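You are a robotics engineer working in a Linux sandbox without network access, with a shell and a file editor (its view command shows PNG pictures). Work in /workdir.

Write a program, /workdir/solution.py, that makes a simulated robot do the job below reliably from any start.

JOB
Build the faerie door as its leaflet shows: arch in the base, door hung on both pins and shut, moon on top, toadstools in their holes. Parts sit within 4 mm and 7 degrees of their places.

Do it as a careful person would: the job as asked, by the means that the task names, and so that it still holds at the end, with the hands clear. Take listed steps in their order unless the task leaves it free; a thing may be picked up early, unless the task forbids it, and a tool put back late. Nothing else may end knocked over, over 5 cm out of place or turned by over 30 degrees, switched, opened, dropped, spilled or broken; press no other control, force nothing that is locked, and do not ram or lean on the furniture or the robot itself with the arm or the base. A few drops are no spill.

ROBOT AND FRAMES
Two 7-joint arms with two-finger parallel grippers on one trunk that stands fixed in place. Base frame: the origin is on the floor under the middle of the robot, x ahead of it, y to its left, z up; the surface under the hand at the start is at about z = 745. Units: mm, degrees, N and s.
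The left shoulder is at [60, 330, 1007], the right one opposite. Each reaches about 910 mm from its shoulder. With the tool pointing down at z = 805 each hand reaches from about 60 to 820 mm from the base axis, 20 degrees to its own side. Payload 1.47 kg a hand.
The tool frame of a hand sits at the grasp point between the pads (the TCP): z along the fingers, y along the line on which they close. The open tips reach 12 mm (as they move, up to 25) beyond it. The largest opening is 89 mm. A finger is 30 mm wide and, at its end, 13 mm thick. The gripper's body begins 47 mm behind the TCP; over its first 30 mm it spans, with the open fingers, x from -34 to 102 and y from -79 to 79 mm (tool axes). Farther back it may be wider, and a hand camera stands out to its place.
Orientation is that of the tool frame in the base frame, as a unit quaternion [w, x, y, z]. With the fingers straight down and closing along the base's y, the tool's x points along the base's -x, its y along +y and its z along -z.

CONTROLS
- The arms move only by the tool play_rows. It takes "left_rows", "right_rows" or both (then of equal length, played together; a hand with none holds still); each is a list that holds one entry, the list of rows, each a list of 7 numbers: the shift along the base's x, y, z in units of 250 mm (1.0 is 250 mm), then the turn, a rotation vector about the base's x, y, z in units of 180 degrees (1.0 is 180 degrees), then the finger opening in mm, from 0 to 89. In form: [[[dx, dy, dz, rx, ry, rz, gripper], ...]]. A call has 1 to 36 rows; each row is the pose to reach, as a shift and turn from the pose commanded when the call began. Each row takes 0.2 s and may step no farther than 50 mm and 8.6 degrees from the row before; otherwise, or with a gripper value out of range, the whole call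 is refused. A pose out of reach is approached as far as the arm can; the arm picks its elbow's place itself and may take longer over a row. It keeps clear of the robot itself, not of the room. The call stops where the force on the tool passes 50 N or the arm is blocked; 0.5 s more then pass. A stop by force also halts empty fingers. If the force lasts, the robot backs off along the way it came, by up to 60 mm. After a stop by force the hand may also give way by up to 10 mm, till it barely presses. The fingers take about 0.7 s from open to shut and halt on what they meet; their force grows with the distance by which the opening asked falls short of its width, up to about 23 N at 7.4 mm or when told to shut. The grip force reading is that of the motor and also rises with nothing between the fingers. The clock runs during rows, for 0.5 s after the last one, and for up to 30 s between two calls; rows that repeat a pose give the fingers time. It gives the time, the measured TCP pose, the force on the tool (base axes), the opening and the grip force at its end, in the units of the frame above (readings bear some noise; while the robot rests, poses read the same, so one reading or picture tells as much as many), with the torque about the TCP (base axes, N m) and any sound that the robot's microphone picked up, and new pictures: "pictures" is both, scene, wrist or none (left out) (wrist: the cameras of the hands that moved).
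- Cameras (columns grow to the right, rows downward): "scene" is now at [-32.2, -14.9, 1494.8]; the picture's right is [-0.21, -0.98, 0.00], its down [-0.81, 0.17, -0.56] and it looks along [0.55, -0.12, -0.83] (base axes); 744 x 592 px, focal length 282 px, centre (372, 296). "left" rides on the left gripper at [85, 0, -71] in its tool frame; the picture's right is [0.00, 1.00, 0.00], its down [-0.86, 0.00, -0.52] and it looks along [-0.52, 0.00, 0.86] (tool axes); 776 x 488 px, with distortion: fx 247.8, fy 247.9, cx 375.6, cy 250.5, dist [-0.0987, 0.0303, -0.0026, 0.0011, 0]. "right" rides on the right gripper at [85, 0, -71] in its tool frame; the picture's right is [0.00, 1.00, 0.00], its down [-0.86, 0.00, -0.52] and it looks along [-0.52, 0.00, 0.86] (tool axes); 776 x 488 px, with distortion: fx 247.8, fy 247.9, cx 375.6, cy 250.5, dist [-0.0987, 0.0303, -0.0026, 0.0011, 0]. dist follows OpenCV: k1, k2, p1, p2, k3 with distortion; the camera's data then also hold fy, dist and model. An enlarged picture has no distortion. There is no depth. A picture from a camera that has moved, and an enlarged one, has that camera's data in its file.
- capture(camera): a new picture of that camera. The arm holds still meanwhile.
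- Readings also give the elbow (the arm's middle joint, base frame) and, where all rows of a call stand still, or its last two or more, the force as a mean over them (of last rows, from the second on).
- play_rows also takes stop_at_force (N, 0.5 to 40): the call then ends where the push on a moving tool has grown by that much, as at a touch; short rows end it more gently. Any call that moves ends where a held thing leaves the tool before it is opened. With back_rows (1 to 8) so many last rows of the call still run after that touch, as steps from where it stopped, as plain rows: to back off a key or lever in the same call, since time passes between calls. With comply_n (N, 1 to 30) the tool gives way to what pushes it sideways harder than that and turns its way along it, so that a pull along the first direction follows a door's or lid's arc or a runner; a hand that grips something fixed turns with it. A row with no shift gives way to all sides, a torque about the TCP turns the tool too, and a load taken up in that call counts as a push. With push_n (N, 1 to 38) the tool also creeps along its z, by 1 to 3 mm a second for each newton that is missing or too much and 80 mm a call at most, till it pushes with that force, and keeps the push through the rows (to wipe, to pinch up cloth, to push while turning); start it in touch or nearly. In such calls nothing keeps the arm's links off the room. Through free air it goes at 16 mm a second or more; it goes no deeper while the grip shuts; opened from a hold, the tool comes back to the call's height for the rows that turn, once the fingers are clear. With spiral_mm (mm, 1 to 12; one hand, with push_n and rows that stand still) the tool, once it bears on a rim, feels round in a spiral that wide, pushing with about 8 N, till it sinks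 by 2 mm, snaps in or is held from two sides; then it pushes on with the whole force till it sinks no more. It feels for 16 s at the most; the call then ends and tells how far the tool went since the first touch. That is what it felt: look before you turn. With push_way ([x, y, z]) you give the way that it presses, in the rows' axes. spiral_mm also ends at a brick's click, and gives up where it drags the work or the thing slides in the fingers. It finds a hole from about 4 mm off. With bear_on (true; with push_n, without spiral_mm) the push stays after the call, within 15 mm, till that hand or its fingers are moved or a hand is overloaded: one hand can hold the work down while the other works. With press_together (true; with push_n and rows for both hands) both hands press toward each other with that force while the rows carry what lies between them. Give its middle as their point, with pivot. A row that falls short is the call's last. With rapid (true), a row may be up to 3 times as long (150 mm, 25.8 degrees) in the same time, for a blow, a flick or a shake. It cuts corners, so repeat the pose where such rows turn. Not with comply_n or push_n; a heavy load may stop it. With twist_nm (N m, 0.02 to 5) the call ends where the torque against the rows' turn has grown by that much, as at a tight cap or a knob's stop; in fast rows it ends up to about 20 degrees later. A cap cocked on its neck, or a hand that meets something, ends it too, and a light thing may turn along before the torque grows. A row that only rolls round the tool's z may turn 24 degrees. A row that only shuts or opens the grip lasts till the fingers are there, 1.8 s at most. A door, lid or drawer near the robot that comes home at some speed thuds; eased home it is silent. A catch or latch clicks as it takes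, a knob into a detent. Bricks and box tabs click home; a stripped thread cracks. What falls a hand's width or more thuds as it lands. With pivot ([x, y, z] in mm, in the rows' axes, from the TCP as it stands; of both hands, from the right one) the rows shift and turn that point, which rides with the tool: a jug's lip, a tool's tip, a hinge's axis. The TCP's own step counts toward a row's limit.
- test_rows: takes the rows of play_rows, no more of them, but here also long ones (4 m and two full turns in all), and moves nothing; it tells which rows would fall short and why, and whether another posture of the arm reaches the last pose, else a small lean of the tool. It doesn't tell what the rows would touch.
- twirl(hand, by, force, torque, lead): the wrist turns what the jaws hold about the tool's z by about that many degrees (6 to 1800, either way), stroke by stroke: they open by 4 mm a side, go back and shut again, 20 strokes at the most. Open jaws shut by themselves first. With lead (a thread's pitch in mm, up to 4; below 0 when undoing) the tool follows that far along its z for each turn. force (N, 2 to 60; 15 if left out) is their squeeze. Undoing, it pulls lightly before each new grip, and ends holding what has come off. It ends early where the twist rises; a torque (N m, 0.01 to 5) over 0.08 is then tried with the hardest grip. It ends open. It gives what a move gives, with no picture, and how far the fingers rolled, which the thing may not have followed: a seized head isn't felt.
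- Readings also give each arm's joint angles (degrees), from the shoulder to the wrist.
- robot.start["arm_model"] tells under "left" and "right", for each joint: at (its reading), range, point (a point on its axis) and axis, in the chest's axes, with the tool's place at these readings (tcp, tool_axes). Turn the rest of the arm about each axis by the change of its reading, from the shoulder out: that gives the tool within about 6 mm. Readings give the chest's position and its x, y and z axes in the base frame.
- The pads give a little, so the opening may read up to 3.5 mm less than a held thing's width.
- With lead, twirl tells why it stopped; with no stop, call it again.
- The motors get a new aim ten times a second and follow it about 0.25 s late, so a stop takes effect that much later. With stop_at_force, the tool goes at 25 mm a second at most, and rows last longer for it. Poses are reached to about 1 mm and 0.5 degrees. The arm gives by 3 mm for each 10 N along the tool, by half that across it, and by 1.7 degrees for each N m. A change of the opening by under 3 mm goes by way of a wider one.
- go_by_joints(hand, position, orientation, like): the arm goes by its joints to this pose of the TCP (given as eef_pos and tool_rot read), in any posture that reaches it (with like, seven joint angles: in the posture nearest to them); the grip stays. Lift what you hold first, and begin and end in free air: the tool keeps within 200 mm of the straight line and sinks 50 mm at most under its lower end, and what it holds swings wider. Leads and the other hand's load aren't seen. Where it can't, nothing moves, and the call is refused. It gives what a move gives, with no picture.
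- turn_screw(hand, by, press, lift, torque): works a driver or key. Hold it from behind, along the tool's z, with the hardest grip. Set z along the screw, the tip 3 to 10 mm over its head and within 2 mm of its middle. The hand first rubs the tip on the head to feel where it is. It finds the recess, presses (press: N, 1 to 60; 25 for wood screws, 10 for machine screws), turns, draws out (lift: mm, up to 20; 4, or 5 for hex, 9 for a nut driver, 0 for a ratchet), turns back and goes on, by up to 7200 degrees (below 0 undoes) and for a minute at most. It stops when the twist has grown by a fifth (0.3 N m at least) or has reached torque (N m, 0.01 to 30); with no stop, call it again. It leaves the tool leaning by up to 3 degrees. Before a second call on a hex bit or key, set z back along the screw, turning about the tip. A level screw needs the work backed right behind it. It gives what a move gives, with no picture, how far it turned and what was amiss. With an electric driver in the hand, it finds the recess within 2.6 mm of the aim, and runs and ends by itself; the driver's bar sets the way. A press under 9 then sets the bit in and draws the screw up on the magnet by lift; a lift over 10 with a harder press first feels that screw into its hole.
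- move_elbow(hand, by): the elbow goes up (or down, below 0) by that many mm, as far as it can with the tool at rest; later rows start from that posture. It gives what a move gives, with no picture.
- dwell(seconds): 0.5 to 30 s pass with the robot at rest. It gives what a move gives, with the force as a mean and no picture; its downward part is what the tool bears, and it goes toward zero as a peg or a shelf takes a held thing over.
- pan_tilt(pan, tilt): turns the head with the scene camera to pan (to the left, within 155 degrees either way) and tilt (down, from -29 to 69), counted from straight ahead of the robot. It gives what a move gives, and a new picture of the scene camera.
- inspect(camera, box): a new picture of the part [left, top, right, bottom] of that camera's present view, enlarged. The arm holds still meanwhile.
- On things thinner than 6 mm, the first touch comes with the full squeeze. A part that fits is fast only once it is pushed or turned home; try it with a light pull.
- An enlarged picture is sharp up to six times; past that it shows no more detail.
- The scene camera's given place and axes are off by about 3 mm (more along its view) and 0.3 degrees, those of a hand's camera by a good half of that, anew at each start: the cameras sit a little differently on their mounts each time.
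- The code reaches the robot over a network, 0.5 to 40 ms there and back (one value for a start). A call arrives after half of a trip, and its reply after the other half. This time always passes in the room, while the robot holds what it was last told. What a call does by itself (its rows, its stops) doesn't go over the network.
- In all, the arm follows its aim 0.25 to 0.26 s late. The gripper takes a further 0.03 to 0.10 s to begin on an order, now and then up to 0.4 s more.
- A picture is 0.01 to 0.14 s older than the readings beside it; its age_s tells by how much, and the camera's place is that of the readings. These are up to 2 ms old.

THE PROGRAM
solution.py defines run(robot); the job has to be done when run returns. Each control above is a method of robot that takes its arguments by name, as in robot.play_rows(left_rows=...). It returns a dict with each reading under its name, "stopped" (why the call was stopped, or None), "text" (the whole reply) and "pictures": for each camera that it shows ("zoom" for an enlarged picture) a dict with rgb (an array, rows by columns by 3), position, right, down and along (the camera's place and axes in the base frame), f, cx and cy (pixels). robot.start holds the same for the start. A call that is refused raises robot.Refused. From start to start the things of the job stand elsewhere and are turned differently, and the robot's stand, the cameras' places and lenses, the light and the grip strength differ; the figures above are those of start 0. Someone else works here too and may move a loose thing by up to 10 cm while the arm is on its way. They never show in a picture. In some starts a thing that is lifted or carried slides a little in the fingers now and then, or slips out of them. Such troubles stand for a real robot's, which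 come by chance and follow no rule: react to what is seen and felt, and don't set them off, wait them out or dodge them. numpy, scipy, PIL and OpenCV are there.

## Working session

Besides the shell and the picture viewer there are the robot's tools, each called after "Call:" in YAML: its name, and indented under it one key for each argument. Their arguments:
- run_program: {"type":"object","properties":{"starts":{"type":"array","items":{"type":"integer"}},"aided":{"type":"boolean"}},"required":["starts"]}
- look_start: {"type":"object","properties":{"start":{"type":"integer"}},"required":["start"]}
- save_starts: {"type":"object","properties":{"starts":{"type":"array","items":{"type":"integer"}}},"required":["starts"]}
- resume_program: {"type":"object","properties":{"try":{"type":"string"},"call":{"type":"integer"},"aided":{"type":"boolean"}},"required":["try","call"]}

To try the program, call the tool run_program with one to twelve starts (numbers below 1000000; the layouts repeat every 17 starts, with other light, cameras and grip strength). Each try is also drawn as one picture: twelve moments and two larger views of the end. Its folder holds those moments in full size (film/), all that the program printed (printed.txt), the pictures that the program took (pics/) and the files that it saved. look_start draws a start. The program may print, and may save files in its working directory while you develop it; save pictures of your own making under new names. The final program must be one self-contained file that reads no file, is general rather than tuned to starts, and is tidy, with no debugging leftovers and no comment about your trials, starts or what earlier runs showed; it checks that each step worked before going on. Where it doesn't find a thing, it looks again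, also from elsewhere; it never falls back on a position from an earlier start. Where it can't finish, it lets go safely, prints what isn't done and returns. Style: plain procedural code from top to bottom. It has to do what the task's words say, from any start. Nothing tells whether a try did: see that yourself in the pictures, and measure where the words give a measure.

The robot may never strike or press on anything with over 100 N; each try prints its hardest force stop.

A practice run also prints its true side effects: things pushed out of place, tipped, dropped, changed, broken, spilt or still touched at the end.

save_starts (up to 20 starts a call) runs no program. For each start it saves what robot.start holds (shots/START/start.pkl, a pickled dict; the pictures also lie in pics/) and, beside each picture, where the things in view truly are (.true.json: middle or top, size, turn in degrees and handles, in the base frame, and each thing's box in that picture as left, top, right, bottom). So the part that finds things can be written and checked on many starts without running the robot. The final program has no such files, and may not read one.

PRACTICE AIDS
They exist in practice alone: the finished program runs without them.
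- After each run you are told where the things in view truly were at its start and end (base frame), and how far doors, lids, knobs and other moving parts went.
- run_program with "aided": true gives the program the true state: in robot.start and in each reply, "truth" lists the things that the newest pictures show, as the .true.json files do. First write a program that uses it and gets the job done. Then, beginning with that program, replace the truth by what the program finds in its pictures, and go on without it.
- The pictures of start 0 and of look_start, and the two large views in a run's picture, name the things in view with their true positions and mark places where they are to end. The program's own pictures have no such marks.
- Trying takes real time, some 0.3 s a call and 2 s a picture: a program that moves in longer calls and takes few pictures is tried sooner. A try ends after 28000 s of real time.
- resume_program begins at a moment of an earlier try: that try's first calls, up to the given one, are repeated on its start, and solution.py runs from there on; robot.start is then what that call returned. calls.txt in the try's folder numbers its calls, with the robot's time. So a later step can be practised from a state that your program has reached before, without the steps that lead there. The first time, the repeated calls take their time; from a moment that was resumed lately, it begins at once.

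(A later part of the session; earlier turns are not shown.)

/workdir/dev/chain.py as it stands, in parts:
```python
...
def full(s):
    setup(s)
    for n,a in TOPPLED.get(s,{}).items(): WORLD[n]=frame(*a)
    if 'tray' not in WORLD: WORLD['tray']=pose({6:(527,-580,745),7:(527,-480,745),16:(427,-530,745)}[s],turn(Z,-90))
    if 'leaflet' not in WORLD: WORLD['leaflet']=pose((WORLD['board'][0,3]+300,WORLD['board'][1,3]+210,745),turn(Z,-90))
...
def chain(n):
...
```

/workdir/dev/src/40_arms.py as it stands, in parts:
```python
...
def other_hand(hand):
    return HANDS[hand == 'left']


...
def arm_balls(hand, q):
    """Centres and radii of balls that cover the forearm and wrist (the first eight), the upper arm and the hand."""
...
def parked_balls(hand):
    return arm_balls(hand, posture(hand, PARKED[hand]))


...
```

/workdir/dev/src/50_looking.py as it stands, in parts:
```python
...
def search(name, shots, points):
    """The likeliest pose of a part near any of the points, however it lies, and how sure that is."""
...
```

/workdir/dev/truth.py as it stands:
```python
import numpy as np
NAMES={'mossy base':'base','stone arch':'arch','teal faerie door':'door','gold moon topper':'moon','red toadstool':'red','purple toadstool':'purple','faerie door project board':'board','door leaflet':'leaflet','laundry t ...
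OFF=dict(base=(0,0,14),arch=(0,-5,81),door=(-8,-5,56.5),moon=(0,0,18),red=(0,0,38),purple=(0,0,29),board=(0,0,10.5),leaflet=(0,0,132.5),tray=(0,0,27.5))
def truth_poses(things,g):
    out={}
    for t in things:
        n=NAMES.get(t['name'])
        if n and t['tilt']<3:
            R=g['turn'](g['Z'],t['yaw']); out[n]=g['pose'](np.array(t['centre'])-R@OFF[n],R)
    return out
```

```bash
cd /workdir; cat dev/off.py | head -40; cat dev/mc.py | head -70; cat dev/ed.py
```

```text
"""offline helpers"""
import sys,pickle,glob,time
sys.path.insert(0,'/workdir/dev')
exec(''.join(open(f).read() for f in sorted(glob.glob('/workdir/dev/src/[123]*.py'))))
from truth import *
np.set_printoptions(suppress=True,precision=2,linewidth=170)
def qT(pr): return pose(pr[0],pr[1])
def white_of(p):
    s=mk(p,np.ones(3))
    g=np.array([(x,y,745) for x in range(250,650,10) for y in range(-400,400,10)],float)
    px=project(s,g)[0];px=px[framed(s,px)].round().astype(int);v=s['rgb'][px[:,1],px[:,0]]
    v=v[v.min(1)>.75*v.max(1)];return np.median(v[v.sum(1)>np.percentile(v.sum(1),40)],0)
def mk(p,white,cal=np.eye(4)):
    C=np.array([p['right'],p['down'],p['along']]).T;u,_,vt=np.linalg.svd(C)
    hands=[]
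    if 'L' in p: hands=[(hand_shape(round(p['wl'])),qT(p['L'])),(hand_shape(round(p['wr'])),qT(p['R']))]
    return dict(rgb=cv2.GaussianBlur(p['rgb'].astype('f4'),(0,0),0.8)/np.float32(white),camera=pose(p['position'],u@vt)@cal,f=p['f'],centre=np.array([p['cx'],p['cy']])-.5,maps={},hands=hands)
def show(shot,items,scale=1,others=(),crop=False):
    im=(np.clip(shot['rgb']*.7,0,1)**.75*255).astype('u1')[...,::-1].copy()
    im=cv2.resize(im,None,fx=scale,fy=scale,interpolation=cv2.INTER_CUBIC);allp=[]
    for shape,T in items:
        m=match_edges(shape,T,shot,1.5,others)
        if not m: continue
        miss,w,pts,_=misfits(m,T,.6)
        px=(project(shot,pts)[0]+.5)*scale-.5;allp.append(px)
        for (u,v),ww,b in zip(px,w,m['border']):
            cv2.circle(im,(int(u*8),int(v*8)),8,((0,255,0) if ww>.25 else (0,0,255)) if b else (255,160,0),-1,cv2.LINE_AA,3)
    if crop and allp:
        p=np.vstack(allp);a=np.maximum(p.min(0)-15,0).astype(int);b=(p.max(0)+15).astype(int);im=im[a[1]:b[1],a[0]:b[0]]
    return im
def sheet(ims,cols,out='/tmp/a.png',w=600,h=450):
    M=np.zeros((h*((len(ims)+cols-1)//cols),w*cols,3),'u1')
    for k,i in enumerate(ims):
        s=min(w/i.shape[1],h/i.shape[0]);i=cv2.resize(i,(int(i.shape[1]*s),int(i.shape[0]*s)),interpolation=cv2.INTER_AREA if s<1 else cv2.INTER_CUBIC)
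        M[h*(k//cols):h*(k//cols)+i.shape[0],w*(k%cols):w*(k%cols)+i.shape[1]]=i
    cv2.imwrite(out,M)
def desc(T): return f"{T[:3,3].round(1)} rv{turn_vector(T[:3,:3]).round(1)}"
def load7(s):
    import json
    d=pickle.load(open(f'/workdir/runs/007_start{s}/out.pkl','rb'))
"""offline: parts dropped and rolled against things.  mc.py first count [only,these]"""
import sys; ARGS=sys.argv[1:]; sys.argv=['x','layouts']
exec(open('/workdir/dev/chain.py').read())
def locate(name): return True
def scatter(n,rng):
    gapof=lambda T,skip=():min((least_gap(SHAPES[m],WORLD[m],apply(T,SHAPES[n]['points'])),m) for m in WORLD if m not in (n,'clutter','wall','bounds',*skip))
    for _ in range(500):
        L={'red':[74*X]*4+[160*X],'purple':[74*X]*4+[160*X]}.get(n,LYING[n]+LYING[n][:2]);R=turn(Z,rng.uniform(0,360))@turn(L[rng.integers(len(L))])
        origin=(WORLD[n][:3,3]+(WORLD['base'][:3,3]-WORLD[n][:3,3])*rng.uniform(0,1))*(1,1,0)+Z*WORLD['board'][2,3]
        xy=origin+rng.normal(0,70 if 'round' in SHAPES[n] else 45,3)*(1,1,0)
        if xy[0]<WORLD['tray'][0,3]-205: continue
        T=pose(xy+100*Z-R@SHAPES[n]['middle'],R)
        for i in range(150):
            g=gapof(T)[0]
            if g<.2: break
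            T=shifted(T,-Z*max(g,.2))
        c=apply(T,SHAPES[n]['middle']);low=corners(n,T)[:,2].min()
        sup=min(gaps(SHAPES[m],apply(inverse(WORLD[m]),[(c[0],c[1],low)]))[0] for m in ('table','board','base'))
        if not(g>-1 and sup<1.5): continue
        way=turn(Z,rng.uniform(0,360))@X
        if 'round' in SHAPES[n]:
            for i in range(int(rng.uniform(0,50))):
                U=shifted(T,2*way);c=apply(U,SHAPES[n]['middle'])
                if gapof(shifted(U,Z*1.5))[0]<0.8 or c[0]<WORLD['tray'][0,3]-205 or min(gaps(SHAPES[m],apply(inverse(WORLD[m]),[(c[0],c[1],low)]))[0] for m in ('table','board','base'))>1.5: break
                T=U
        return T,gapof(T,('table','board'))
def case(k):
    rng=np.random.default_rng(k);full(k%17);n=('moon','red','purple','moon','red','purple','door','arch')[k%8]
    WORLD['wall']=pose(Y*min(0,WORLD['tray'][1,3]+430))
    for m in PARTS[:PARTS.index(n)]: seat(m)
    if n not in WORLD: return None,None
    WORLD[n],near=scatter(n,rng);return n,near
if ARGS:
  for k in (map(int,ARGS[2].split(',')) if len(ARGS)>2 else range(int(ARGS[0]),int(ARGS[0])+int(ARGS[1]))):
    n,near=case(k)
    if not n: continue
    B=inverse(WORLD['board'])@WORLD[n];p=apply(B,SHAPES[n]['middle'])
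    ok,o=chain(n);print(k,'L',k%17,n,p.round(),B[2,:3].round(1),f'{near[1]} {near[0]:.0f}','OK ' if ok else 'FAIL',' | '.join(o),flush=True)
def sub(f, *pairs):
    p=f'/workdir/dev/src/{f}'; import glob; p=glob.glob(p+'*')[0]; s=open(p).read()
    for a,b in zip(pairs[::2],pairs[1::2]):
        assert s.count(a)==1,(f,s.count(a),a[:80]); s=s.replace(a,b)
    open(p,'w').write(s)
def fn(f, name, new):
    """replace a whole top-level function"""
    import glob,re; p=glob.glob(f'/workdir/dev/src/{f}*')[0]; s=open(p).read()
    m=re.search(r'^def '+name+r'\(.*?(?=^\S|\Z)',s.replace('\n\n\n','\n\n\n'),re.S|re.M) 
    start=m.start(); rest=s[start:]; k=re.search(r'\n\n\n',rest); end=start+(k.start() if k else len(rest.rstrip('\n')))
    s=s[:start]+new.strip('\n')+s[end:] if new.strip() else s[:start]+s[end+3:]
    open(p,'w').write(s)
```

```bash
cd /workdir; cat dev/chain.py | head -40; cat > /tmp/spare.py <<'EOF'
import sys,re,glob; sys.argv=['x','layouts']
exec(open('/workdir/dev/chain.py').read())
full(0)
out=[]
for f in sorted(glob.glob('/workdir/runs/02[0-8]_*/log.txt')):
    best=(1e9,)
    for l in open(f):
        m=re.search(r'play ([lr]) .*? e \[(.*?)\] ([\d.]+) F.* q \[(.*?)\]',l)
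        if not m: continue
        hand='left' if m[1]=='l' else 'right';q=np.array(m[4].split(),float)
        balls,radii=arm_balls(hand,q);theirs,tr=parked_balls(other_hand(hand))
        D=np.linalg.norm(balls[:,None]-theirs,axis=2)-radii[:,None]-tr
        i,j=np.unravel_index(D.argmin(),D.shape)
        if D.min()<best[0]: best=(round(D.min()),i,j,hand,q,m[2],m[3])
    out.append((best,f))
for b,f in sorted(out,key=lambda o:o[0][0])[:25]: print(f.split('/')[-2],b)
EOF
python3 /tmp/spare.py
```

```text
"""offline: chains of moves from random lying poses.  chain.py seed count [name]"""
import sys; sys.argv0=sys.argv; __name__='x'
exec(open('/workdir/dev/plantest.py').read())
def locate(name): pass
def find_tray(): pass
TOPPLED={5:dict(moon=((326.5,-289.4,752),(0.650,-0.759,-0.04),-139.4)),
 6:dict(moon=((356.2,-265.8,752.6),(-0.834,-0.382,0.40),-154.3),red=((378.6,-349.3,750.1),(0.011,0.906,0.42),-7.8)),
 15:dict(red=((567.5,151.9,751.0),(0.956,-0.095,0.28),50.7))}
LEAF={15:(738,209,-89)}
def frame(p,z,yaw):
    z=unit(np.array(z));h=np.array([np.cos(np.radians(yaw)),np.sin(np.radians(yaw)),0]);n=np.cross(h,Z)
    x=unit(np.cross(n,z)) if abs(h@z)>.3 else unit(h-z*(h@z));x=x*np.sign(x@h);return pose(p,np.array([x,np.cross(z,x),z]).T)
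def full(s):
    setup(s)
    for n,a in TOPPLED.get(s,{}).items(): WORLD[n]=frame(*a)
    if 'tray' not in WORLD: WORLD['tray']=pose({6:(527,-580,745),7:(527,-480,745),16:(427,-530,745)}[s],turn(Z,-90))
    if 'leaflet' not in WORLD: WORLD['leaflet']=pose((WORLD['board'][0,3]+300,WORLD['board'][1,3]+210,745),turn(Z,-90))
def seat(n):
    g=homes(n)[0];WORLD[n]=raised(g,-g['depth']) if n!='door' else WORLD['arch']@hung(0)
def fall(n,T):
    c=apply(T,SHAPES[n]['middle']);low=corners(n,T)[:,2].min()
    if min(gaps(SHAPES[m],apply(inverse(WORLD[m]),[(c[0],c[1],low)]))[0] for m in ('table','board','base'))<3: return T
    under=min((low-2-d for d in np.arange(0,60,.5) if min(gaps(SHAPES[m],apply(inverse(WORLD[m]),[(c[0],c[1],low-2-d)]))[0] for m in ('table','board','base'))>0),default=low)
    T=shifted(T,Z*(under-low));off=unit((c-WORLD['base' if low>WORLD['board'][2,3]+20 else 'board'][:3,3])*(1,1,0))
    for _ in range(60):
        if min(least_gap(SHAPES[m],WORLD[m],apply(T,SHAPES[n]['points'])+1.5*Z) for m in ('board','base'))>.5: break
        T=shifted(T,2*off)
    return T
def chain(n):
    out=[];tried=[]
    for k in range(8):
        t=time.time()
        mv=next_move(n,tried)
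        if mv is None:
            t=time.time();sh=next((s for s in shoves(n) if way_to(s[0],s[1]@pose((0,0,-60)),0)),None)
            if sh is None: return False,out+[f'NONE {time.time()-t:.0f}s']
            out.append(f"SHOVE {sh[0][0]} lean{angle(sh[1][:3,2],-Z):.0f} {(inverse(WORLD['board'])[:3,:3]@sh[2])[:2].round()} {time.time()-t:.0f}s")
            WORLD[n]=fall(n,shifted(WORLD[n],sh[2]));continue
        m,h,g,goal=mv
        there=raised(goal,-goal['depth'])
028_start22 (-50, np.int64(10), np.int64(12), 'left', array([  59.,   28.,    6.,   77.,    7.,   58., -119.]), ' 1.   1.3 -5.4', '0.6')
028_start21 (-29, np.int64(6), np.int64(12), 'left', array([ 70.,  52., -29.,  46., -27.,  88.,  94.]), '-1.3 -0.5 -0.2', '0.0')
025_start45 (-16, np.int64(11), np.int64(12), 'left', array([49., 18., 19., 90., -7., 63.,  6.]), '-0.3  0.7  0.7', '0.0')
028_start28 (-3, np.int64(10), np.int64(12), 'left', array([51., 31.,  7., 69., 11., 81., 85.]), ' 1.8 -0.3 -1.7', '0.2')
026_start59 (1, np.int64(10), np.int64(12), 'left', array([  50.,   18.,   22.,  102.,  -58.,   38., -101.]), ' 0.4 -1.2  0.9', '0.5')
026_start55 (7, np.int64(6), np.int64(12), 'left', array([ 47.,  52.,  21.,  42., -56.,  97., -79.]), ' 0.1  0.1 -0.2', '0.5')
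026_start56 (11, np.int64(10), np.int64(12), 'left', array([ 35.,  30.,  32.,  72., -16.,  81., -84.]), '-0.5  2.   1.6', '0.2')
025_start48 (13, np.int64(10), np.int64(12), 'left', array([ 39.,  29.,  27.,  74., -12.,  81., -86.]), '-0.5 -1.6  0. ', '0.5')
028_start33 (13, np.int64(6), np.int64(10), 'left', array([ 48.,  27.,  19.,  83., -39.,  78., -74.]), ' 0.7 -0.  -2.7', '0.2')
027_start67 (14, np.int64(10), np.int64(8), 'left', array([ 61.,  43.,  20.,  77., -16.,  65., 120.]), '-1.7 -0.5  0.6', '0.4')
020_start39 (15, np.int64(6), np.int64(10), 'left', array([ 51.,  46.,  14.,  43., -18., 106., -31.]), ' 1.6 -0.3 -1.2', '0.0')
027_start68 (15, np.int64(11), np.int64(12), 'left', array([ 30.,  32.,  36.,  70., -18.,  82., -26.]), ' 0.  -0.9  0.1', '0.0')
025_start49 (16, np.int64(6), np.int64(10), 'left', array([ 47.,  26.,  21.,  85., -40.,  78., -73.]), ' 1.1  0.5 -0.4', '0.3')
025_start50 (16, np.int64(6), np.int64(10), 'left', array([ 34.,  30.,  38.,  82., -48.,  83., -70.]), ' 1.  -0.6 -0.3', '0.5')
026_start63 (16, np.int64(10), np.int64(12), 'left', array([ 52.,  23.,  28.,  90., -44.,  69., -85.]), '-0.1  0.5  0.4', '0.5')
027_start74 (16, np.int64(6), np.int64(12), 'left', array([ 60.,  50.,  18.,  68., -33.,  68., -68.]), ' 0.5 -0.8  0.6', '0.6')
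021_start31 (19, np.int64(10), np.int64(12), 'left', array([ 51.,  26.,   9.,  76.,  -4.,  79., -90.]), ' 0.2 -1.  -0.1', '0.4')
025_start47 (19, np.int64(11), np.int64(12), 'left', array([ 39.,  46.,  29.,  46., -20.,  91., -50.]), '-0.1 -0.2  0.6', '0.0')
027_start65 (19, np.int64(6), np.int64(10), 'left', array([ 44.,  43.,  27.,  50., -24., 104., -27.]), ' 0.1 -1.1  0.4', '0.0')
027_start66 (19, np.int64(6), np.int64(10), 'left', array([ 46.,  25.,  22.,  85., -40.,  79., -72.]), '-2.1  0.6  0.7', '0.1')
020_start40 (21, np.int64(6), np.int64(12), 'left', array([ 62.,  48.,  15.,  71., -28.,  65., 111.]), '-0.2  1.3  1.4', '0.2')
021_start22 (21, np.int64(10), np.int64(12), 'left', array([  32.,   29.,   35.,   76.,  -16.,   80., -114.]), ' 0.2 -0.   0.5', '0.3')
025_start46 (22, np.int64(10), np.int64(12), 'left', array([  39.,   15.,   31.,  105.,  -38.,   43., -119.]), ' 0.2 -0.6  0.9', '0.3')
025_start51 (22, np.int64(11), np.int64(12), 'left', array([ 29.,  34.,  38.,  69., -20.,  83., -26.]), ' 0.7  0.3 -0.4', '0.3')
021_start17 (23, np.int64(11), np.int64(12), 'left', array([ 31.,  35.,  36.,  67., -20.,  84., -26.]), ' 0.5 -0.1  0.1', '0.3')
```

```bash
cd /workdir; sed -i 's/i,j=np.unravel_index/D=D[:,[8,9,0]];i,j=np.unravel_index/' /tmp/spare.py; python3 /tmp/spare.py | head -14; grep -n "q \[ *59 *28 *6 *77" -B6 -A6 runs/028_start22/log.txt | cut -c1-200
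```

```text
027_start67 (14, np.int64(10), np.int64(0), 'left', array([ 61.,  43.,  20.,  77., -16.,  65., 120.]), '-1.7 -0.5  0.6', '0.4')
025_start50 (17, np.int64(10), np.int64(0), 'left', array([ 59.,  41.,  21.,  82., -15.,  60., 141.]), '-0.4 -0.1 -0.2', '0.5')
028_start24 (27, np.int64(6), np.int64(0), 'right', array([ 89.,  32., -16., 110., -73.,  50., 132.]), '-51.   16.5 -45.5', '111.0')
024_start18 (30, np.int64(10), np.int64(0), 'right', array([ 64.,  49.,  17.,  69., -19.,  65.,  95.]), '-1.  -0.6 -2. ', '0.4')
025_start45 (34, np.int64(11), np.int64(0), 'left', array([ 54.,  26.,  24.,  90., -28.,  64., -93.]), ' 0.9 -1.3  1. ', '0.7')
025_start46 (35, np.int64(11), np.int64(0), 'left', array([ 38.,  29.,  51.,  90., -54.,  76., -79.]), '-0.4  0.1 -0.3', '0.5')
026_start55 (41, np.int64(6), np.int64(0), 'left', array([ 58.,  43.,  16.,  88., -60.,  54., 133.]), ' 0.5  0.1 -0.3', '0.3')
024_start29 (42, np.int64(11), np.int64(0), 'left', array([ 36.,  28.,  52.,  92., -54.,  75., -79.]), ' 0.7 -0.5  0.3', '0.3')
027_start68 (42, np.int64(10), np.int64(0), 'left', array([  45.,   18.,   34.,  101.,  -42.,   50., -110.]), ' 0.3 -1.  -0.3', '0.6')
021_start17 (43, np.int64(10), np.int64(0), 'left', array([  45.,   17.,   34.,  101.,  -41.,   50., -111.]), '-0.9  0.7 -0.1', '0.2')
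028_start28 (43, np.int64(11), np.int64(0), 'left', array([ 53.,  26.,  24.,  91., -27.,  64., -94.]), '0.9 1.1 1.2', '0.4')
025_start51 (44, np.int64(10), np.int64(0), 'left', array([  45.,   17.,   34.,  101.,  -42.,   50., -110.]), '0.3 0.1 0.1', '0.4')
028_start22 (47, np.int64(6), np.int64(0), 'right', array([ 86.,  38., -16.,  86.,  -8.,  93., 153.]), ' 0.3  0.4 -0.2', '0.3')
026_start63 (60, np.int64(11), np.int64(0), 'left', array([ 52.,  23.,  28.,  90., -44.,  69., -85.]), '-0.1  0.5  0.4', '0.5')
171-143  236s   play l 1 <337.5,-246.4,827.6 yaw180.0 z(-0.000,-0.342,-0.94)> e [-0.1 -0.3  0.6] 0.2 F [ 0.1 -0.2  0.6] w 0.0 q [  50   32   14  104    5   27 -123]   
172-144  238s   play l 13 <337.5,-263.5,780.6 yaw180.0 z(-0.000,-0.342,-0.94)> e [ 0.5  0.5 -0.4] 0.1 F [0.1 0.7 0.3] w 0.0 q [  53   40   12  100    5   23 -124] 4  
173-145  241s   play l 17 <337.5,-328.5,780.6 yaw180.0 z(-0.000,-0.342,-0.94)> e [ 0.2 -0.6  1.5] 0.4 F [-0.5  1.3  2.9] w 0.0 q [  58   50   10   82    2   31 -118] 5  
174-146  242s   play l 11 <337.4,-305.5,838.5 yaw179.9 z(0.006,-0.343,-0.94)> e [ 0.1 -0.1 -1.5] 0.0 F [ 0.3  0.3 -0.3] w 0.0 q [  56   40   12   89    2   33 -118]   
175-146  242s  fit_part moon 
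176-146  242s   locate moon 
177:147  244s    play l 12 <337.3,-295.3,1025.2 yaw179.9 z(0.006,-0.343,-0.94)> e [ 1.   1.3 -5.4] 0.6 F [ 2.3  0.9 -9.4] w 0.0 q [  59   28    6   77    7   58 -119]   
178-150  251s    play r 27 <337.1,-373.4,858.8 yaw-90.0 z(0.000,0.259,-0.97)> e [-0.3 -0.7 -0. ] 0.4 F [ 0.  -0.1  0.9] w 88.8 q [  4 -27 -24 160   5  49  69]   
179-152  254s    play r 22 <349.0,-362.8,858.8 yaw-0.0 z(-0.259,0.000,-0.97)> e [-0.1  0.4 -0.1] 0.4 F [-0.3  0.2  0.2] w 88.8 q [ 20 -15 -26 148  -8  60   1]   
180-153  255s    measure moon [#49,#50] <328.0,-352.2,745.4 yaw38.6 z(0.543,-0.731,0.41)> sure 0.02 moved [ 7.8 25.3] ERR[-15.3 -12.4   0.9] tilt65.6/93 yaw157.6
181-153  256s    search moon -> [<337.5,-344.3,753.0 yaw61.6 z(0.877,-0.477,-0.06)>,0.75] (0.5s)
182-153  256s   locate -> True
183-154  258s    play r 22 <509.2,-339.6,1018.9 yaw30.0 z(-0.224,-0.129,-0.97)> e [-0.2 -0.9 -0.5] 0.1 F [-1.7  0.2  0.2] w 88.8 q [ 24   6 -23 100  -5  87 -28]   
```

```bash
cd /workdir; for s in 18 22 33; do echo == $s; grep -n "shove\|WEDGE\|locate -> \|next_move\|measure \(moon\|red\|purple\)\|!!" runs/028_start$s/log.txt | awk -F: '$1>150' | cut -c1-210 | head -64; done
```

```text
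== 18
155:128  201s   measure moon [#45] <246.5,-92.1,745.8 yaw-84.5 z(0.012,0.003,1.00)> sure 0.65 moved [0.5 0.2] ERR[-0.3 -1.1  0.8] tilt0.7/0 yaw-179.5
179:149  235s   measure moon [#50,#51] <341.4,15.0,762.3 yaw2.1 z(-0.915,0.006,0.40)> sure 0.73 moved [1.3 0.7] ERR[-0.   0.1  0.5] tilt66.2/66 yaw-176.9
180:149  235s  locate -> True
181:149  235s  WEDGE moon
182:149  235s  shove moon 
193:159  249s    measure moon [#52,#53] <341.8,15.1,762.2 yaw-0.8 z(-0.916,0.002,0.40)> sure 0.80 moved [0.3 1.2] ERR[0.3 0.1 0.5] tilt66.3/66 yaw179.2
194:159  249s   locate -> True
198:159  250s   next_move moon -> [moon,left,grasp(1, 30, 0)c25<10.3,0.0,39.8 yaw180.0 z(-0.500,0.000,-0.87)>,goal(arch<0.0,0.0,153.0 yaw180.0 z(0.000,0.000,1.00)>)] (0.6s)
201:161  254s    measure moon [#54] <341.5,15.1,762.2 yaw-0.6 z(-0.916,-0.001,0.40)> sure 0.77 moved [0.2 0.2] ERR[0.  0.1 0.4] tilt66.3/66 yaw179.4
231:188  296s    measure moon [#62,#63] <468.4,-87.3,920.4 yaw99.5 z(0.002,-0.003,1.00)> sure 0.77 moved [0.5 0.8] ERR[0.4 0.6 0.4] tilt0.2/0 yaw-179.5
232:188  296s   locate -> True
237:192  303s   measure red [#64,#65] <326.8,129.5,752.7 yaw108.1 z(0.001,-0.000,1.00)> sure 0.73 moved [1.9 0.6] ERR[-0.2  0.5 -1.3] tilt0.0/0 yaw-80.9
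238:192  303s   measure red [#64,#65] <325.2,129.0,878.8 yaw108.1 z(0.026,0.007,-1.00)> sure 0.54 moved [3.9 1.9] ERR[-0.9  0.3 48.8] tilt178.5/0 yaw-80.9
239:192  303s  locate -> True
243:194  310s   measure red [#66] <324.7,129.5,752.7 yaw-86.9 z(0.000,-0.000,1.00)> sure 0.61 moved [2.1 0. ] ERR[-2.3  0.5 -1.3] tilt0.0/0 yaw84.1
266:214  342s   measure red [#71,#72] <391.5,12.6,762.8 yaw-98.0 z(-0.964,0.142,0.22)> sure 0.64 moved [1.9 8.5] ERR[ 0.9 -0.   0.3] tilt77.0/74 yaw25.0
267:214  342s   measure red [#71,#72] <267.4,6.9,787.0 yaw-82.8 z(0.977,0.129,-0.17)> sure 0.10 moved [11.8  9.7] ERR[-49.5  -6.2   9.5] tilt99.8/74 yaw40.2
268:214  342s  locate -> True
269:214  342s  WEDGE red
270:214  342s  shove red 
280:224  359s    measure red [#73,#74] <389.9,10.8,760.8 yaw-97.6 z(-0.953,0.135,0.27)> sure 0.60 moved [3.1 2.7] ERR[ 0.7 -0.1  0. ] tilt74.3/74 yaw28.4
281:224  359s    measure red [#73,#74] <265.9,32.1,794.9 yaw-102.0 z(0.957,-0.213,-0.20)> sure 0.30 moved [4.3 4.3] ERR[-50.7   8.   16.4] tilt101.4/74 yaw24.0
282:224  359s   locate -> True
285:224  360s   next_move red -> [red,right,grasp(0, -40, 180)c0<0.0,4.3,67.8 yaw-90.0 z(0.000,-0.643,-0.77)>,goal(base<68.0,-26.0,13.0 yaw-80.0 z(0.000,0.000,1.00)>)] (1.7s)
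289:229  369s    measure red [#75] <390.6,10.8,760.8 yaw-98.0 z(-0.953,0.135,0.27)> sure 0.63 moved [0.7 0. ] ERR[ 1.4 -0.1  0. ] tilt74.3/74 yaw28.0
317:254  405s    measure red [#83,#84] <422.3,-163.7,765.7 yaw-160.6 z(-0.006,-0.004,1.00)> sure 0.84 moved [2.8 2.2] ERR[ 0.1  0.2 -1.3] tilt0.4/0 yaw63.4
318:254  405s    measure red [#83,#84] <423.3,-164.6,892.0 yaw-160.6 z(-0.022,0.011,-1.00)> sure 0.52 moved [2.7 1.8] ERR[ 0.5 -0.2 49. ] tilt178.6/0 yaw63.4
319:254  405s   locate -> True
324:258  411s   measure purple [#85,#86] <434.7,-265.4,744.9 yaw43.8 z(-0.005,-0.007,1.00)> sure 0.69 moved [5.8 5.4] ERR[-0.4  0.4 -0.1] tilt0.5/0 yaw177.8
325:258  411s   measure purple [#85,#86] <432.4,-267.3,841.9 yaw44.0 z(0.047,0.031,-1.00)> sure 0.50 moved [5.5 7. ] ERR[-1.3 -0.4 38.9] tilt176.8/0 yaw178.0
326:258  411s  locate -> True
330:261  419s   measure purple [#87] <435.4,-265.8,744.9 yaw-151.2 z(-0.005,-0.007,1.00)> sure 0.81 moved [0.8 0. ] ERR[ 0.2 -0.1 -0.1] tilt0.5/0 yaw-17.2
360:289  454s   measure purple [#95,#96] <375.5,47.1,759.6 yaw-89.1 z(-0.965,-0.014,0.26)> sure 0.62 moved [2.4 1.5] ERR[-0.4 -0.4  1.2] tilt74.8/75 yaw-4.1
361:289  454s   measure purple [#95,#96] <281.0,47.1,781.2 yaw-90.8 z(0.988,-0.016,-0.16)> sure 0.25 moved [6.2 7.1] ERR[-38.3  -0.4  10.6] tilt99.0/75 yaw-5.8
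362:289  455s  locate -> True
363:289  455s  WEDGE purple
364:289  455s  shove purple 
377:301  474s    measure purple [#97,#98] <389.5,3.1,757.2 yaw-88.2 z(-0.958,-0.031,0.29)> sure 0.02 moved [3.7 1.7] ERR[-6.3 -1.7 -0.5] tilt73.4/75 yaw-21.2
378:301  475s    measure purple [#97,#98] <293.9,0.1,771.7 yaw-87.5 z(0.999,0.043,-0.03)> sure 0.02 moved [13.4 13.7] ERR[-45.2  -2.7   4.9] tilt91.6/75 yaw-20.5
380:301  475s   locate -> True
393:301  498s   next_move purple -> None (23.0s)
394:301  498s   shove purple 
406:311  524s    measure purple [#99,#100] <386.0,31.7,764.4 yaw177.5 z(-0.725,-0.674,0.15)> sure 0.08 moved [4.1 8.5] ERR[-3.   8.2  2.6] tilt81.6/75 yaw-114.5
407:311  524s    measure purple [#99,#100] <315.3,-35.7,785.0 yaw-166.7 z(0.741,0.611,-0.28)> sure 0.16 moved [10.6  2.2] ERR[-31.2 -21.9  10.9] tilt106.2/75 yaw-98.7
409:311  524s   locate -> True
422:311  548s   next_move purple -> None (24.2s)
423:311  548s   shove purple 
434:320  576s    measure purple [#101,#102] <387.5,28.4,758.6 yaw-90.5 z(-0.942,-0.198,0.27)> sure 0.52 moved [ 7.9 24.5] ERR[0.2 0.7 0.4] tilt74.3/74 yaw-29.5
435:320  576s    measure purple [#101,#102] <302.4,-13.6,781.6 yaw-71.9 z(0.824,0.511,-0.24)> sure 0.06 moved [12.4  5.4] ERR[-33.7 -20.8   8.5] tilt104.1/74 yaw-10.9
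436:320  576s   locate -> True
439:320  577s   next_move purple -> [purple,left,grasp(0, -40, 0)c2<0.0,9.0,58.7 yaw90.0 z(0.000,-0.643,-0.77)>,goal(base<-73.9,-28.0,13.0 yaw60.0 z(0.000,0.000,1.00)>)] (1.5s)
442:323  586s    measure purple [#103] <387.6,28.4,758.6 yaw-78.2 z(-0.942,-0.197,0.27)> sure 0.57 moved [0.1 0. ] ERR[0.3 0.7 0.4] tilt74.3/74 yaw-17.2
473:351  630s    measure purple [#112,#113] <396.4,-24.4,766.2 yaw-20.7 z(-0.006,0.012,1.00)> sure 0.81 moved [1.5 0.5] ERR[ 0.2 -0.1 -0.8] tilt0.7/0 yaw-48.7
474:351  630s    measure purple [#112,#113] <394.5,-23.0,862.9 yaw-20.7 z(0.033,-0.018,-1.00)> sure 0.50 moved [2.2 1.8] ERR[-0.5  0.4 37.9] tilt177.9/0 yaw-48.7
475:351  630s   locate -> True
486:358  648s   measure moon [#114,#115,#116] <468.0,-87.4,920.1 yaw99.2 z(0.001,-0.003,1.00)> sure 0.63 moved [0.5 0.3] ERR[ 0.1 -0.5  0.1] tilt0.2/0 yaw-179.8
487:358  648s   measure red [#114,#115,#116] <421.8,-160.1,766.1 yaw-160.6 z(0.001,-0.058,1.00)> sure 0.75 moved [3.6 3.1] ERR[-0.1  1.7 -1. ] tilt3.3/0 yaw63.4
488:358  648s   measure purple [#114,#115,#116] <398.4,-22.9,766.7 yaw-20.7 z(-0.045,-0.019,1.00)> sure 0.68 moved [2.6 2.9] ERR[ 1.1  0.5 -0.3] tilt2.8/0 yaw-48.7
== 22
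157:131  215s    measure red [#43,#44,#45,#46] <259.4,57.4,743.5 yaw-5.5 z(0.021,0.007,1.00)> sure 0.77 moved [1.7 1. ] ERR[-0.8 -0.3 -1.5] tilt1.2/0 yaw71.5
158:131  215s    measure purple [#43,#44,#45,#46] <441.4,-32.5,753.4 yaw-117.0 z(0.017,-0.011,1.00)> sure 0.63 moved [1.1 1.2] ERR[-0.1  0.2 -0.7] tilt1.1/0 yaw53.0
163:136  226s   measure moon [#47,#48] <326.9,-289.1,751.4 yaw39.8 z(0.640,-0.768,-0.01)> sure 0.68 moved [2.1 7.1] ERR[ 0.4  0.1 -0.8] tilt90.5/93 yaw177.8
164:136  226s  locate -> True
165:136  226s  WEDGE moon
166:136  226s  shove moon 
180:153  255s    measure moon [#49,#50] <328.0,-352.2,745.4 yaw38.6 z(0.543,-0.731,0.41)> sure 0.02 moved [ 7.8 25.3] ERR[-15.3 -12.4   0.9] tilt65.6/93 yaw157.6
182:153  256s   locate -> True
243:157  277s   next_move moon -> None (21.4s)
244:157  277s   shove moon 
253:166  297s    measure moon [#53,#54] <385.6,-332.1,752.1 yaw45.9 z(0.720,-0.693,0.03)> sure 0.33 moved [ 1.3 17. ] ERR[0.6 0.5 0.5] tilt88.5/93 yaw-173.1
255:166  297s   locate -> True
265:170  307s   next_move moon -> [moon,right,grasp(2, 90, 0)c14<0.0,-19.6,30.0 yaw90.0 z(0.000,1.000,-0.00)>,goal(board<0.2,-83.6,16.3 yaw180.0 z(-0.000,-0.999,-0.03)>)] (9.4s)
268:172  314s    measure moon [#57] <387.9,-331.2,753.0 yaw-141.7 z(0.620,-0.783,-0.04)> sure 0.81 moved [1.3 1. ] ERR[ 1.1 -0.3  0.3] tilt92.4/93 yaw-0.7
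289:190  347s    measure moon [#62,#63] <339.8,-45.3,762.2 yaw91.5 z(-0.997,-0.024,-0.07)> sure 0.86 moved [1.7 3.1] ERR[-0.1 -0.7 -0.1] tilt94.2/93 yaw0.5
290:190  347s   locate -> True
300:190  350s   next_move moon -> [moon,right,grasp(2, 60, 0)c26<0.0,-23.5,28.5 yaw90.0 z(0.000,0.866,-0.50)>,goal(board<0.1,-100.1,9.0 yaw120.0 z(0.000,0.000,1.00)>)] (2.5s)
303:192  355s    measure moon [#64] <340.5,-45.5,762.2 yaw91.8 z(-0.997,-0.029,-0.07)> sure 0.71 moved [0.6 0.3] ERR[ 0.5 -1.  -0.1] tilt94.2/93 yaw0.8
326:212  394s    measure moon [#69,#70] <323.9,-46.7,754.5 yaw29.6 z(-0.003,0.006,1.00)> sure 0.77 moved [0.8 0.3] ERR[-0.1 -0.6  0.5] tilt0.4/0 yaw-0.4
327:212  394s   locate -> True
329:212  395s   next_move moon -> [moon,right,grasp(2, 0, 180)c6<0.0,0.0,35.6 yaw-90.0 z(0.000,0.000,-1.00)>,goal(arch<0.0,0.0,153.0 yaw0.0 z(0.000,0.000,1.00)>)] (0.4s)
332:214  399s    measure moon [#71] <324.4,-45.4,754.5 yaw29.7 z(-0.003,0.006,1.00)> sure 0.87 moved [1.4 0.1] ERR[0.4 0.7 0.5] tilt0.4/0 yaw-0.3
359:237  431s    measure moon [#79,#80] <531.0,-176.4,920.3 yaw-42.9 z(0.015,-0.007,1.00)> sure 0.75 moved [0.9 1.5] ERR[0.3 0.5 0.3] tilt1.0/0 yaw0.1
360:237  431s   locate -> True
365:241  438s   measure red [#81,#82] <260.5,58.4,744.3 yaw-5.5 z(-0.001,-0.004,1.00)> sure 0.78 moved [1.7 1.4] ERR[-0.5  0.3 -0.7] tilt0.2/0 yaw71.5
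366:241  438s   measure red [#81,#82] <260.9,54.6,870.3 yaw-5.5 z(-0.006,0.056,-1.00)> sure 0.51 moved [4.  3.7] ERR[-0.3 -1.2 49.3] tilt176.8/0 yaw71.5
367:241  438s  locate -> True
371:244  446s   measure red [#83] <261.6,58.9,744.3 yaw9.5 z(-0.001,-0.004,1.00)> sure 0.83 moved [1.2 0. ] ERR[ 0.6  0.8 -0.7] tilt0.2/0 yaw86.5
393:263  478s   measure red [#88,#89] <387.4,-13.1,759.8 yaw-84.5 z(-0.957,-0.099,0.27)> sure 0.55 moved [2.2 5.7] ERR[0.  0.1 0.1] tilt74.2/75 yaw134.5
394:263  478s   measure red [#88,#89] <266.1,-29.6,787.4 yaw-80.9 z(0.976,0.165,-0.14)> sure 0.26 moved [18.7 12.4] ERR[-47.8  -6.3  12.1] tilt98.0/75 yaw138.1
395:263  478s  locate -> True
396:263  478s  WEDGE red
397:263  478s  shove red 
407:274  494s    measure red [#90,#91] <388.5,-13.0,760.0 yaw-84.4 z(-0.960,-0.101,0.26)> sure 0.57 moved [1.1 0.6] ERR[0.  0.1 0. ] tilt74.8/75 yaw134.6
408:274  495s    measure red [#90,#91] <264.3,-24.1,791.0 yaw-86.2 z(0.983,0.068,-0.17)> sure 0.33 moved [4.1 6.1] ERR[-50.4  -4.5  14.4] tilt100.0/75 yaw132.8
409:274  495s   locate -> True
412:274  497s   next_move red -> [red,right,grasp(0, -40, 0)c0<0.0,4.3,67.8 yaw90.0 z(0.000,-0.643,-0.77)>,goal(base<68.0,-26.0,13.0 yaw-120.0 z(0.000,0.000,1.00)>)] (2.1s)
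416:279  506s    measure red [#92] <388.0,-12.9,760.0 yaw-83.9 z(-0.959,-0.103,0.26)> sure 0.66 moved [0.5 0.1] ERR[-0.4  0.2  0. ] tilt74.8/75 yaw135.1
442:303  544s    measure red [#100,#101] <538.7,-265.8,766.1 yaw-164.3 z(0.007,0.003,1.00)> sure 0.83 moved [0.9 0.7] ERR[-0.   0.3 -0.9] tilt0.4/0 yaw104.7
443:303  544s    measure red [#100,#101] <539.2,-263.7,892.2 yaw-164.3 z(-0.001,-0.031,-1.00)> sure 0.52 moved [3.6 1.8] ERR[ 0.2  1.1 49.2] tilt178.2/0 yaw104.7
444:303  544s   locate -> True
449:307  551s   measure purple [#102,#103] <442.7,-33.4,753.6 yaw-117.0 z(-0.000,0.012,1.00)> sure 0.65 moved [1.6 1.6] ERR[ 0.7 -0.1 -0.4] tilt0.7/0 yaw53.0
450:307  552s   measure purple [#102,#103] <441.0,-30.9,850.4 yaw-117.1 z(0.034,-0.043,-1.00)> sure 0.48 moved [3.4 4.2] ERR[ 0.   0.9 38.4] tilt176.9/0 yaw52.9
451:307  552s  locate -> True
455:310  560s   measure purple [#104] <442.6,-34.5,753.6 yaw-117.0 z(-0.000,0.012,1.00)> sure 0.70 moved [1.1 0. ] ERR[ 0.5 -1.2 -0.4] tilt0.7/0 yaw53.0
479:331  593s   measure purple [#109,#110] <448.0,-46.3,757.8 yaw-82.8 z(-0.956,-0.129,0.26)> sure 0.49 moved [2.3 7.5] ERR[-0.8 -0.1 -0.6] tilt74.7/75 yaw44.2
480:331  593s   measure purple [#109,#110] <355.4,-61.9,779.2 yaw-79.1 z(0.970,0.198,-0.14)> sure 0.21 moved [16.7 13.7] ERR[-37.5  -6.2   9. ] tilt98.3/75 yaw47.9
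481:331  593s  locate -> True
482:331  593s  WEDGE purple
483:331  593s  shove purple 
496:344  619s    measure purple [#111,#112] <467.7,-102.0,762.3 yaw-79.3 z(-0.981,-0.187,0.06)> sure 0.01 moved [ 6.4 12.5] ERR[ -3.7 -23.4  -2. ] tilt86.8/75 yaw140.7
497:344  619s    measure purple [#111,#112] <369.7,-119.4,771.6 yaw-80.3 z(0.983,0.171,-0.06)> sure 0.01 moved [12.4 11.9] ERR[-44.8 -30.4   3.8] tilt93.7/75 yaw139.7
499:344  620s   locate -> True
506:344  629s   next_move purple -> [purple,left,grasp(1, -80, 180)c18<0.0,17.3,25.1 yaw-90.0 z(0.000,-0.985,-0.17)>,goal(board<-24.6,16.4,13.8 yaw30.0 z(0.481,-0.832,0.28)>)] (8.9s)
509:346  638s    measure purple [#113] <454.3,-58.5,758.6 yaw-25.0 z(-0.409,-0.876,0.26)> sure 0.58 moved [0.4 0. ] ERR[-0.6  0.1 -0. ] tilt75.2/75 yaw-165.0
537:372  669s    measure purple [#121,#122] <443.1,-20.8,759.1 yaw-59.8 z(-0.835,-0.486,0.26)> sure 0.50 moved [3.6 1.3] ERR[-0.1  0.1  0.6] tilt75.1/74 yaw-164.8
538:372  669s    measure purple [#121,#122] <360.4,-65.5,783.2 yaw-63.5 z(0.874,0.430,-0.23)> sure 0.29 moved [8. 5.] ERR[-33.2 -18.1  10.7] tilt103.1/74 yaw-168.5
539:372  669s   locate -> True
542:372  670s   next_move purple -> [purple,left,grasp(0, -40, 180)c2<0.0,9.0,58.7 yaw-90.0 z(0.000,-0.643,-0.77)>,goal(base<-73.9,-28.0,13.0 yaw120.0 z(0.000,0.000,1.00)>)] (1.5s)
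545:374  674s    measure purple [#123] <443.6,-20.4,759.1 yaw-59.8 z(-0.835,-0.486,0.26)> sure 0.61 moved [0.7 0. ] ERR[0.4 0.5 0.6] tilt75.1/74 yaw-164.8
575:401  711s    measure purple [#131,#132] <436.5,-169.0,766.4 yaw75.6 z(-0.004,-0.009,1.00)> sure 0.82 moved [0.3 0.7] ERR[ 0.4 -0.3 -0.6] tilt0.6/0 yaw-134.4
576:401  711s    measure purple [#131,#132] <435.1,-170.7,862.8 yaw75.6 z(0.025,0.028,-1.00)> sure 0.47 moved [3.  2.3] ERR[-0.2 -0.9 37.8] tilt177.9/0 yaw-134.4
577:401  711s   locate -> True
589:410  726s   measure moon [#133,#134,#135] <530.6,-176.5,920.4 yaw-42.9 z(-0.001,0.002,1.00)> sure 0.66 moved [0.5 1. ] ERR[-0.4  0.5  0.4] tilt0.1/0 yaw0.1
== 33
161:134  219s   locate -> True
168:141  229s   measure moon [#52,#53] <336.7,-329.1,754.9 yaw130.4 z(0.879,-0.337,0.34)> sure 0.09 moved [4.1 9. ] ERR[ 7.5 -3.1 -2. ] tilt70.2/0 yaw149.4
170:141  229s  locate -> True
177:143  236s   measure moon [#54] <343.9,-331.7,745.8 yaw161.9 z(0.005,0.003,1.00)> sure 0.67 moved [1.1 0.1] ERR[-1.   0.4  0.8] tilt0.4/0 yaw-179.1
200:164  271s   measure moon [#59,#60] <423.6,-203.1,762.0 yaw60.5 z(-0.869,0.494,-0.04)> sure 0.62 moved [1. 2.] ERR[-0.  -0.3  0.3] tilt92.2/93 yaw-179.5
201:164  271s  locate -> True
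202:164  271s  WEDGE moon
203:164  271s  shove moon 
213:175  290s    measure moon [#61,#62] <453.2,-176.1,761.0 yaw41.6 z(-0.689,0.714,0.12)> sure 0.27 moved [11.6 25.6] ERR[2.8 1.7 2.2] tilt82.9/93 yaw-159.4
215:175  290s   locate -> True
234:175  293s   next_move moon -> None (3.0s)
235:175  293s   shove moon 
245:185  314s    measure moon [#63,#64] <443.8,-181.9,763.1 yaw-158.7 z(-0.363,0.929,-0.07)> sure 0.75 moved [0.7 1.7] ERR[-0.7 -0.2  0.8] tilt94.3/93 yaw0.3
246:185  314s   locate -> True
265:185  317s   next_move moon -> None (3.2s)
266:185  317s   shove moon 
276:196  339s    measure moon [#65,#66] <448.6,-188.5,755.8 yaw-157.6 z(-0.381,0.925,-0.01)> sure 0.29 moved [9.4 3.8] ERR[ 1.8 -4.8 -5.4] tilt90.7/93 yaw0.4
278:196  339s   locate -> True
297:196  342s   next_move moon -> None (2.9s)
298:196  342s   shove moon 
309:207  363s    measure moon [#67,#68] <506.7,-236.5,773.8 yaw28.6 z(-0.368,0.851,-0.38)> sure 0.00 moved [11.4 23.7] ERR[  9.1 -32.2   6.1] tilt112.0/93 yaw108.6
313:211  369s    measure moon [#69,#70] <508.5,-186.1,763.2 yaw-80.0 z(-0.981,-0.175,-0.08)> sure 0.71 moved [1.3 0.9] ERR[-0.1 -0.3  0.7] tilt94.6/93 yaw-0.0
314:211  369s   locate -> True
318:211  370s   next_move moon -> [moon,left,grasp(2, -50, 0)c28<0.0,22.3,37.0 yaw90.0 z(0.000,-0.766,-0.64)>,goal(arch<0.0,0.0,153.0 yaw180.0 z(0.000,0.000,1.00)>)] (1.2s)
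322:217  381s    measure moon [#71] <507.4,-186.1,763.2 yaw-80.2 z(-0.982,-0.172,-0.08)> sure 0.50 moved [1.1 0.1] ERR[-1.3 -0.2  0.7] tilt94.6/93 yaw-0.2
350:242  418s    measure moon [#79,#80] <514.5,-97.4,920.6 yaw7.1 z(0.004,0.003,1.00)> sure 0.78 moved [0.8 1.3] ERR[-0.5 -0.3  0.6] tilt0.3/0 yaw0.1
351:242  418s   locate -> True
356:246  424s   measure red [#81,#82] <301.9,-31.3,753.9 yaw-77.9 z(-0.004,-0.005,1.00)> sure 0.74 moved [0.5 0.8] ERR[-0.2  0.5 -0.1] tilt0.4/0 yaw112.1
357:246  424s   measure red [#81,#82] <298.8,-32.0,880.2 yaw-78.0 z(0.047,0.005,-1.00)> sure 0.51 moved [3.  2.5] ERR[-1.4  0.2 50.2] tilt177.3/0 yaw112.0
358:246  424s  locate -> True
362:248  429s   measure red [#83] <301.3,-31.2,753.9 yaw-77.9 z(-0.004,-0.005,1.00)> sure 0.64 moved [0.7 0. ] ERR[-0.9  0.6 -0.1] tilt0.4/0 yaw112.1
392:273  459s   measure red [#88,#89] <377.8,4.2,761.2 yaw-98.4 z(-0.954,0.153,0.26)> sure 0.70 moved [1.9 8.4] ERR[ 0.5 -0.   0. ] tilt75.0/74 yaw84.6
393:273  459s   measure red [#88,#89] <255.2,19.2,790.2 yaw-95.3 z(0.971,-0.096,-0.22)> sure 0.26 moved [15.   6.1] ERR[-48.9   5.6  10.9] tilt102.6/74 yaw87.7
394:273  459s  locate -> True
395:273  459s  WEDGE red
396:273  459s  shove red 
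408:282  473s    measure red [#90,#91] <377.7,5.7,759.4 yaw-101.8 z(-0.937,0.213,0.28)> sure 0.52 moved [2.3 3.7] ERR[ 0.1  0.8 -0.1] tilt74.0/75 yaw46.2
409:282  473s    measure red [#90,#91] <259.6,34.9,790.0 yaw-104.9 z(0.942,-0.267,-0.20)> sure 0.26 moved [12.5  7.4] ERR[-46.6  11.7  12.4] tilt101.6/75 yaw43.1
410:282  474s   locate -> True
413:282  476s   next_move red -> [red,left,grasp(0, -40, 0)c0<0.0,4.3,67.8 yaw90.0 z(0.000,-0.643,-0.77)>,goal(base<68.0,-26.0,13.0 yaw140.0 z(0.000,0.000,1.00)>)] (2.2s)
416:285  483s    measure red [#92] <376.9,5.5,759.4 yaw-102.9 z(-0.937,0.214,0.28)> sure 0.65 moved [0.8 0.1] ERR[-0.7  0.6 -0.1] tilt74.0/75 yaw45.1
446:311  520s    measure red [#101,#102] <439.3,-48.8,766.0 yaw-31.8 z(0.003,0.003,1.00)> sure 0.86 moved [2.  1.5] ERR[ 0.4  0.3 -1. ] tilt0.2/0 yaw75.2
447:311  520s    measure red [#101,#102] <438.9,-50.5,892.0 yaw-31.7 z(0.009,0.030,-1.00)> sure 0.52 moved [5.4 3.4] ERR[ 0.2 -0.4 49. ] tilt178.2/0 yaw75.3
448:311  520s   locate -> True
454:318  530s   measure purple [#103,#104] <235.7,-280.9,744.6 yaw-44.9 z(-0.001,-0.006,1.00)> sure 0.66 moved [2.9 3.6] ERR[-0.3  0.9 -0.4] tilt0.3/0 yaw-140.9
455:318  530s   measure purple [#103,#104] <232.8,-285.1,841.3 yaw-44.9 z(0.056,0.080,-1.00)> sure 0.47 moved [4.2 3.7] ERR[-1.5 -0.8 38.5] tilt174.4/0 yaw-140.9
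456:318  530s  locate -> True
460:320  537s   measure purple [#105] <234.7,-282.3,744.6 yaw-44.9 z(-0.001,-0.006,1.00)> sure 0.70 moved [1.7 0. ] ERR[-1.3 -0.4 -0.4] tilt0.3/0 yaw-140.9
489:348  571s   measure purple [#113,#114] <363.3,10.6,759.2 yaw-95.4 z(-0.959,0.097,0.26)> sure 0.62 moved [4.2 5.5] ERR[0.4 0.4 0.9] tilt74.6/75 yaw-175.4
490:348  571s   measure purple [#113,#114] <265.7,20.0,775.5 yaw-95.2 z(0.981,-0.092,-0.17)> sure 0.19 moved [18.1  7.7] ERR[-40.9   4.4   4.5] tilt99.9/75 yaw-175.2
491:348  571s  locate -> True
492:348  571s  WEDGE purple
493:348  571s  shove purple 
506:362  596s    measure purple [#115,#116] <407.8,-46.9,758.1 yaw-112.2 z(-0.878,0.395,0.27)> sure 0.58 moved [10.4 17.8] ERR[ 0.3  0.6 -0.1] tilt74.4/75 yaw-173.2
507:362  596s    measure purple [#115,#116] <323.3,-5.9,780.3 yaw-117.2 z(0.865,-0.473,-0.17)> sure 0.23 moved [22.9 23.1] ERR[-33.6  16.4   9.4] tilt99.7/75 yaw-178.2
508:362  596s   locate -> True
512:362  599s   next_move purple -> [purple,left,grasp(0, -30, 0)c2<0.0,9.3,54.1 yaw90.0 z(0.000,-0.500,-0.87)>,goal(base<-73.9,-28.0,13.0 yaw180.0 z(0.000,0.000,1.00)>)] (2.3s)
515:365  608s    measure purple [#117] <407.0,-47.0,758.0 yaw-114.3 z(-0.877,0.397,0.27)> sure 0.61 moved [0.8 0.1] ERR[-0.5  0.5 -0.1] tilt74.4/75 yaw-175.3
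544:391  649s    measure purple [#125,#126] <579.0,-25.6,767.0 yaw8.5 z(0.004,-0.014,1.00)> sure 0.93 moved [0.4 0.4] ERR[ 0.1 -0.   0. ] tilt0.8/0 yaw-163.5
545:391  649s    measure purple [#125,#126] <578.6,-28.1,863.5 yaw8.4 z(0.011,0.039,-1.00)> sure 0.52 moved [1.4 1.2] ERR[-0.  -1.  38.6] tilt177.7/0 yaw-163.6
546:391  649s   locate -> True
557:397  664s   measure moon [#127,#128,#129] <514.4,-96.9,920.5 yaw7.1 z(0.008,-0.007,1.00)> sure 0.69 moved [0.5 0.6] ERR[-0.4 -0.1  0.5] tilt0.6/0 yaw0.1
558:397  664s   measure red [#127,#128,#129] <439.1,-49.2,766.4 yaw-31.8 z(0.004,0.003,1.00)> sure 0.68 moved [0.6 0.1] ERR[ 0.2 -0.1 -0.6] tilt0.3/0 yaw75.2
559:397  664s   measure purple [#127,#128,#129] <578.6,-27.4,766.8 yaw8.5 z(0.006,0.016,1.00)> sure 0.87 moved [1.8 1.7] ERR[-0.2 -0.9 -0.2] tilt1.0/0 yaw-163.5
```

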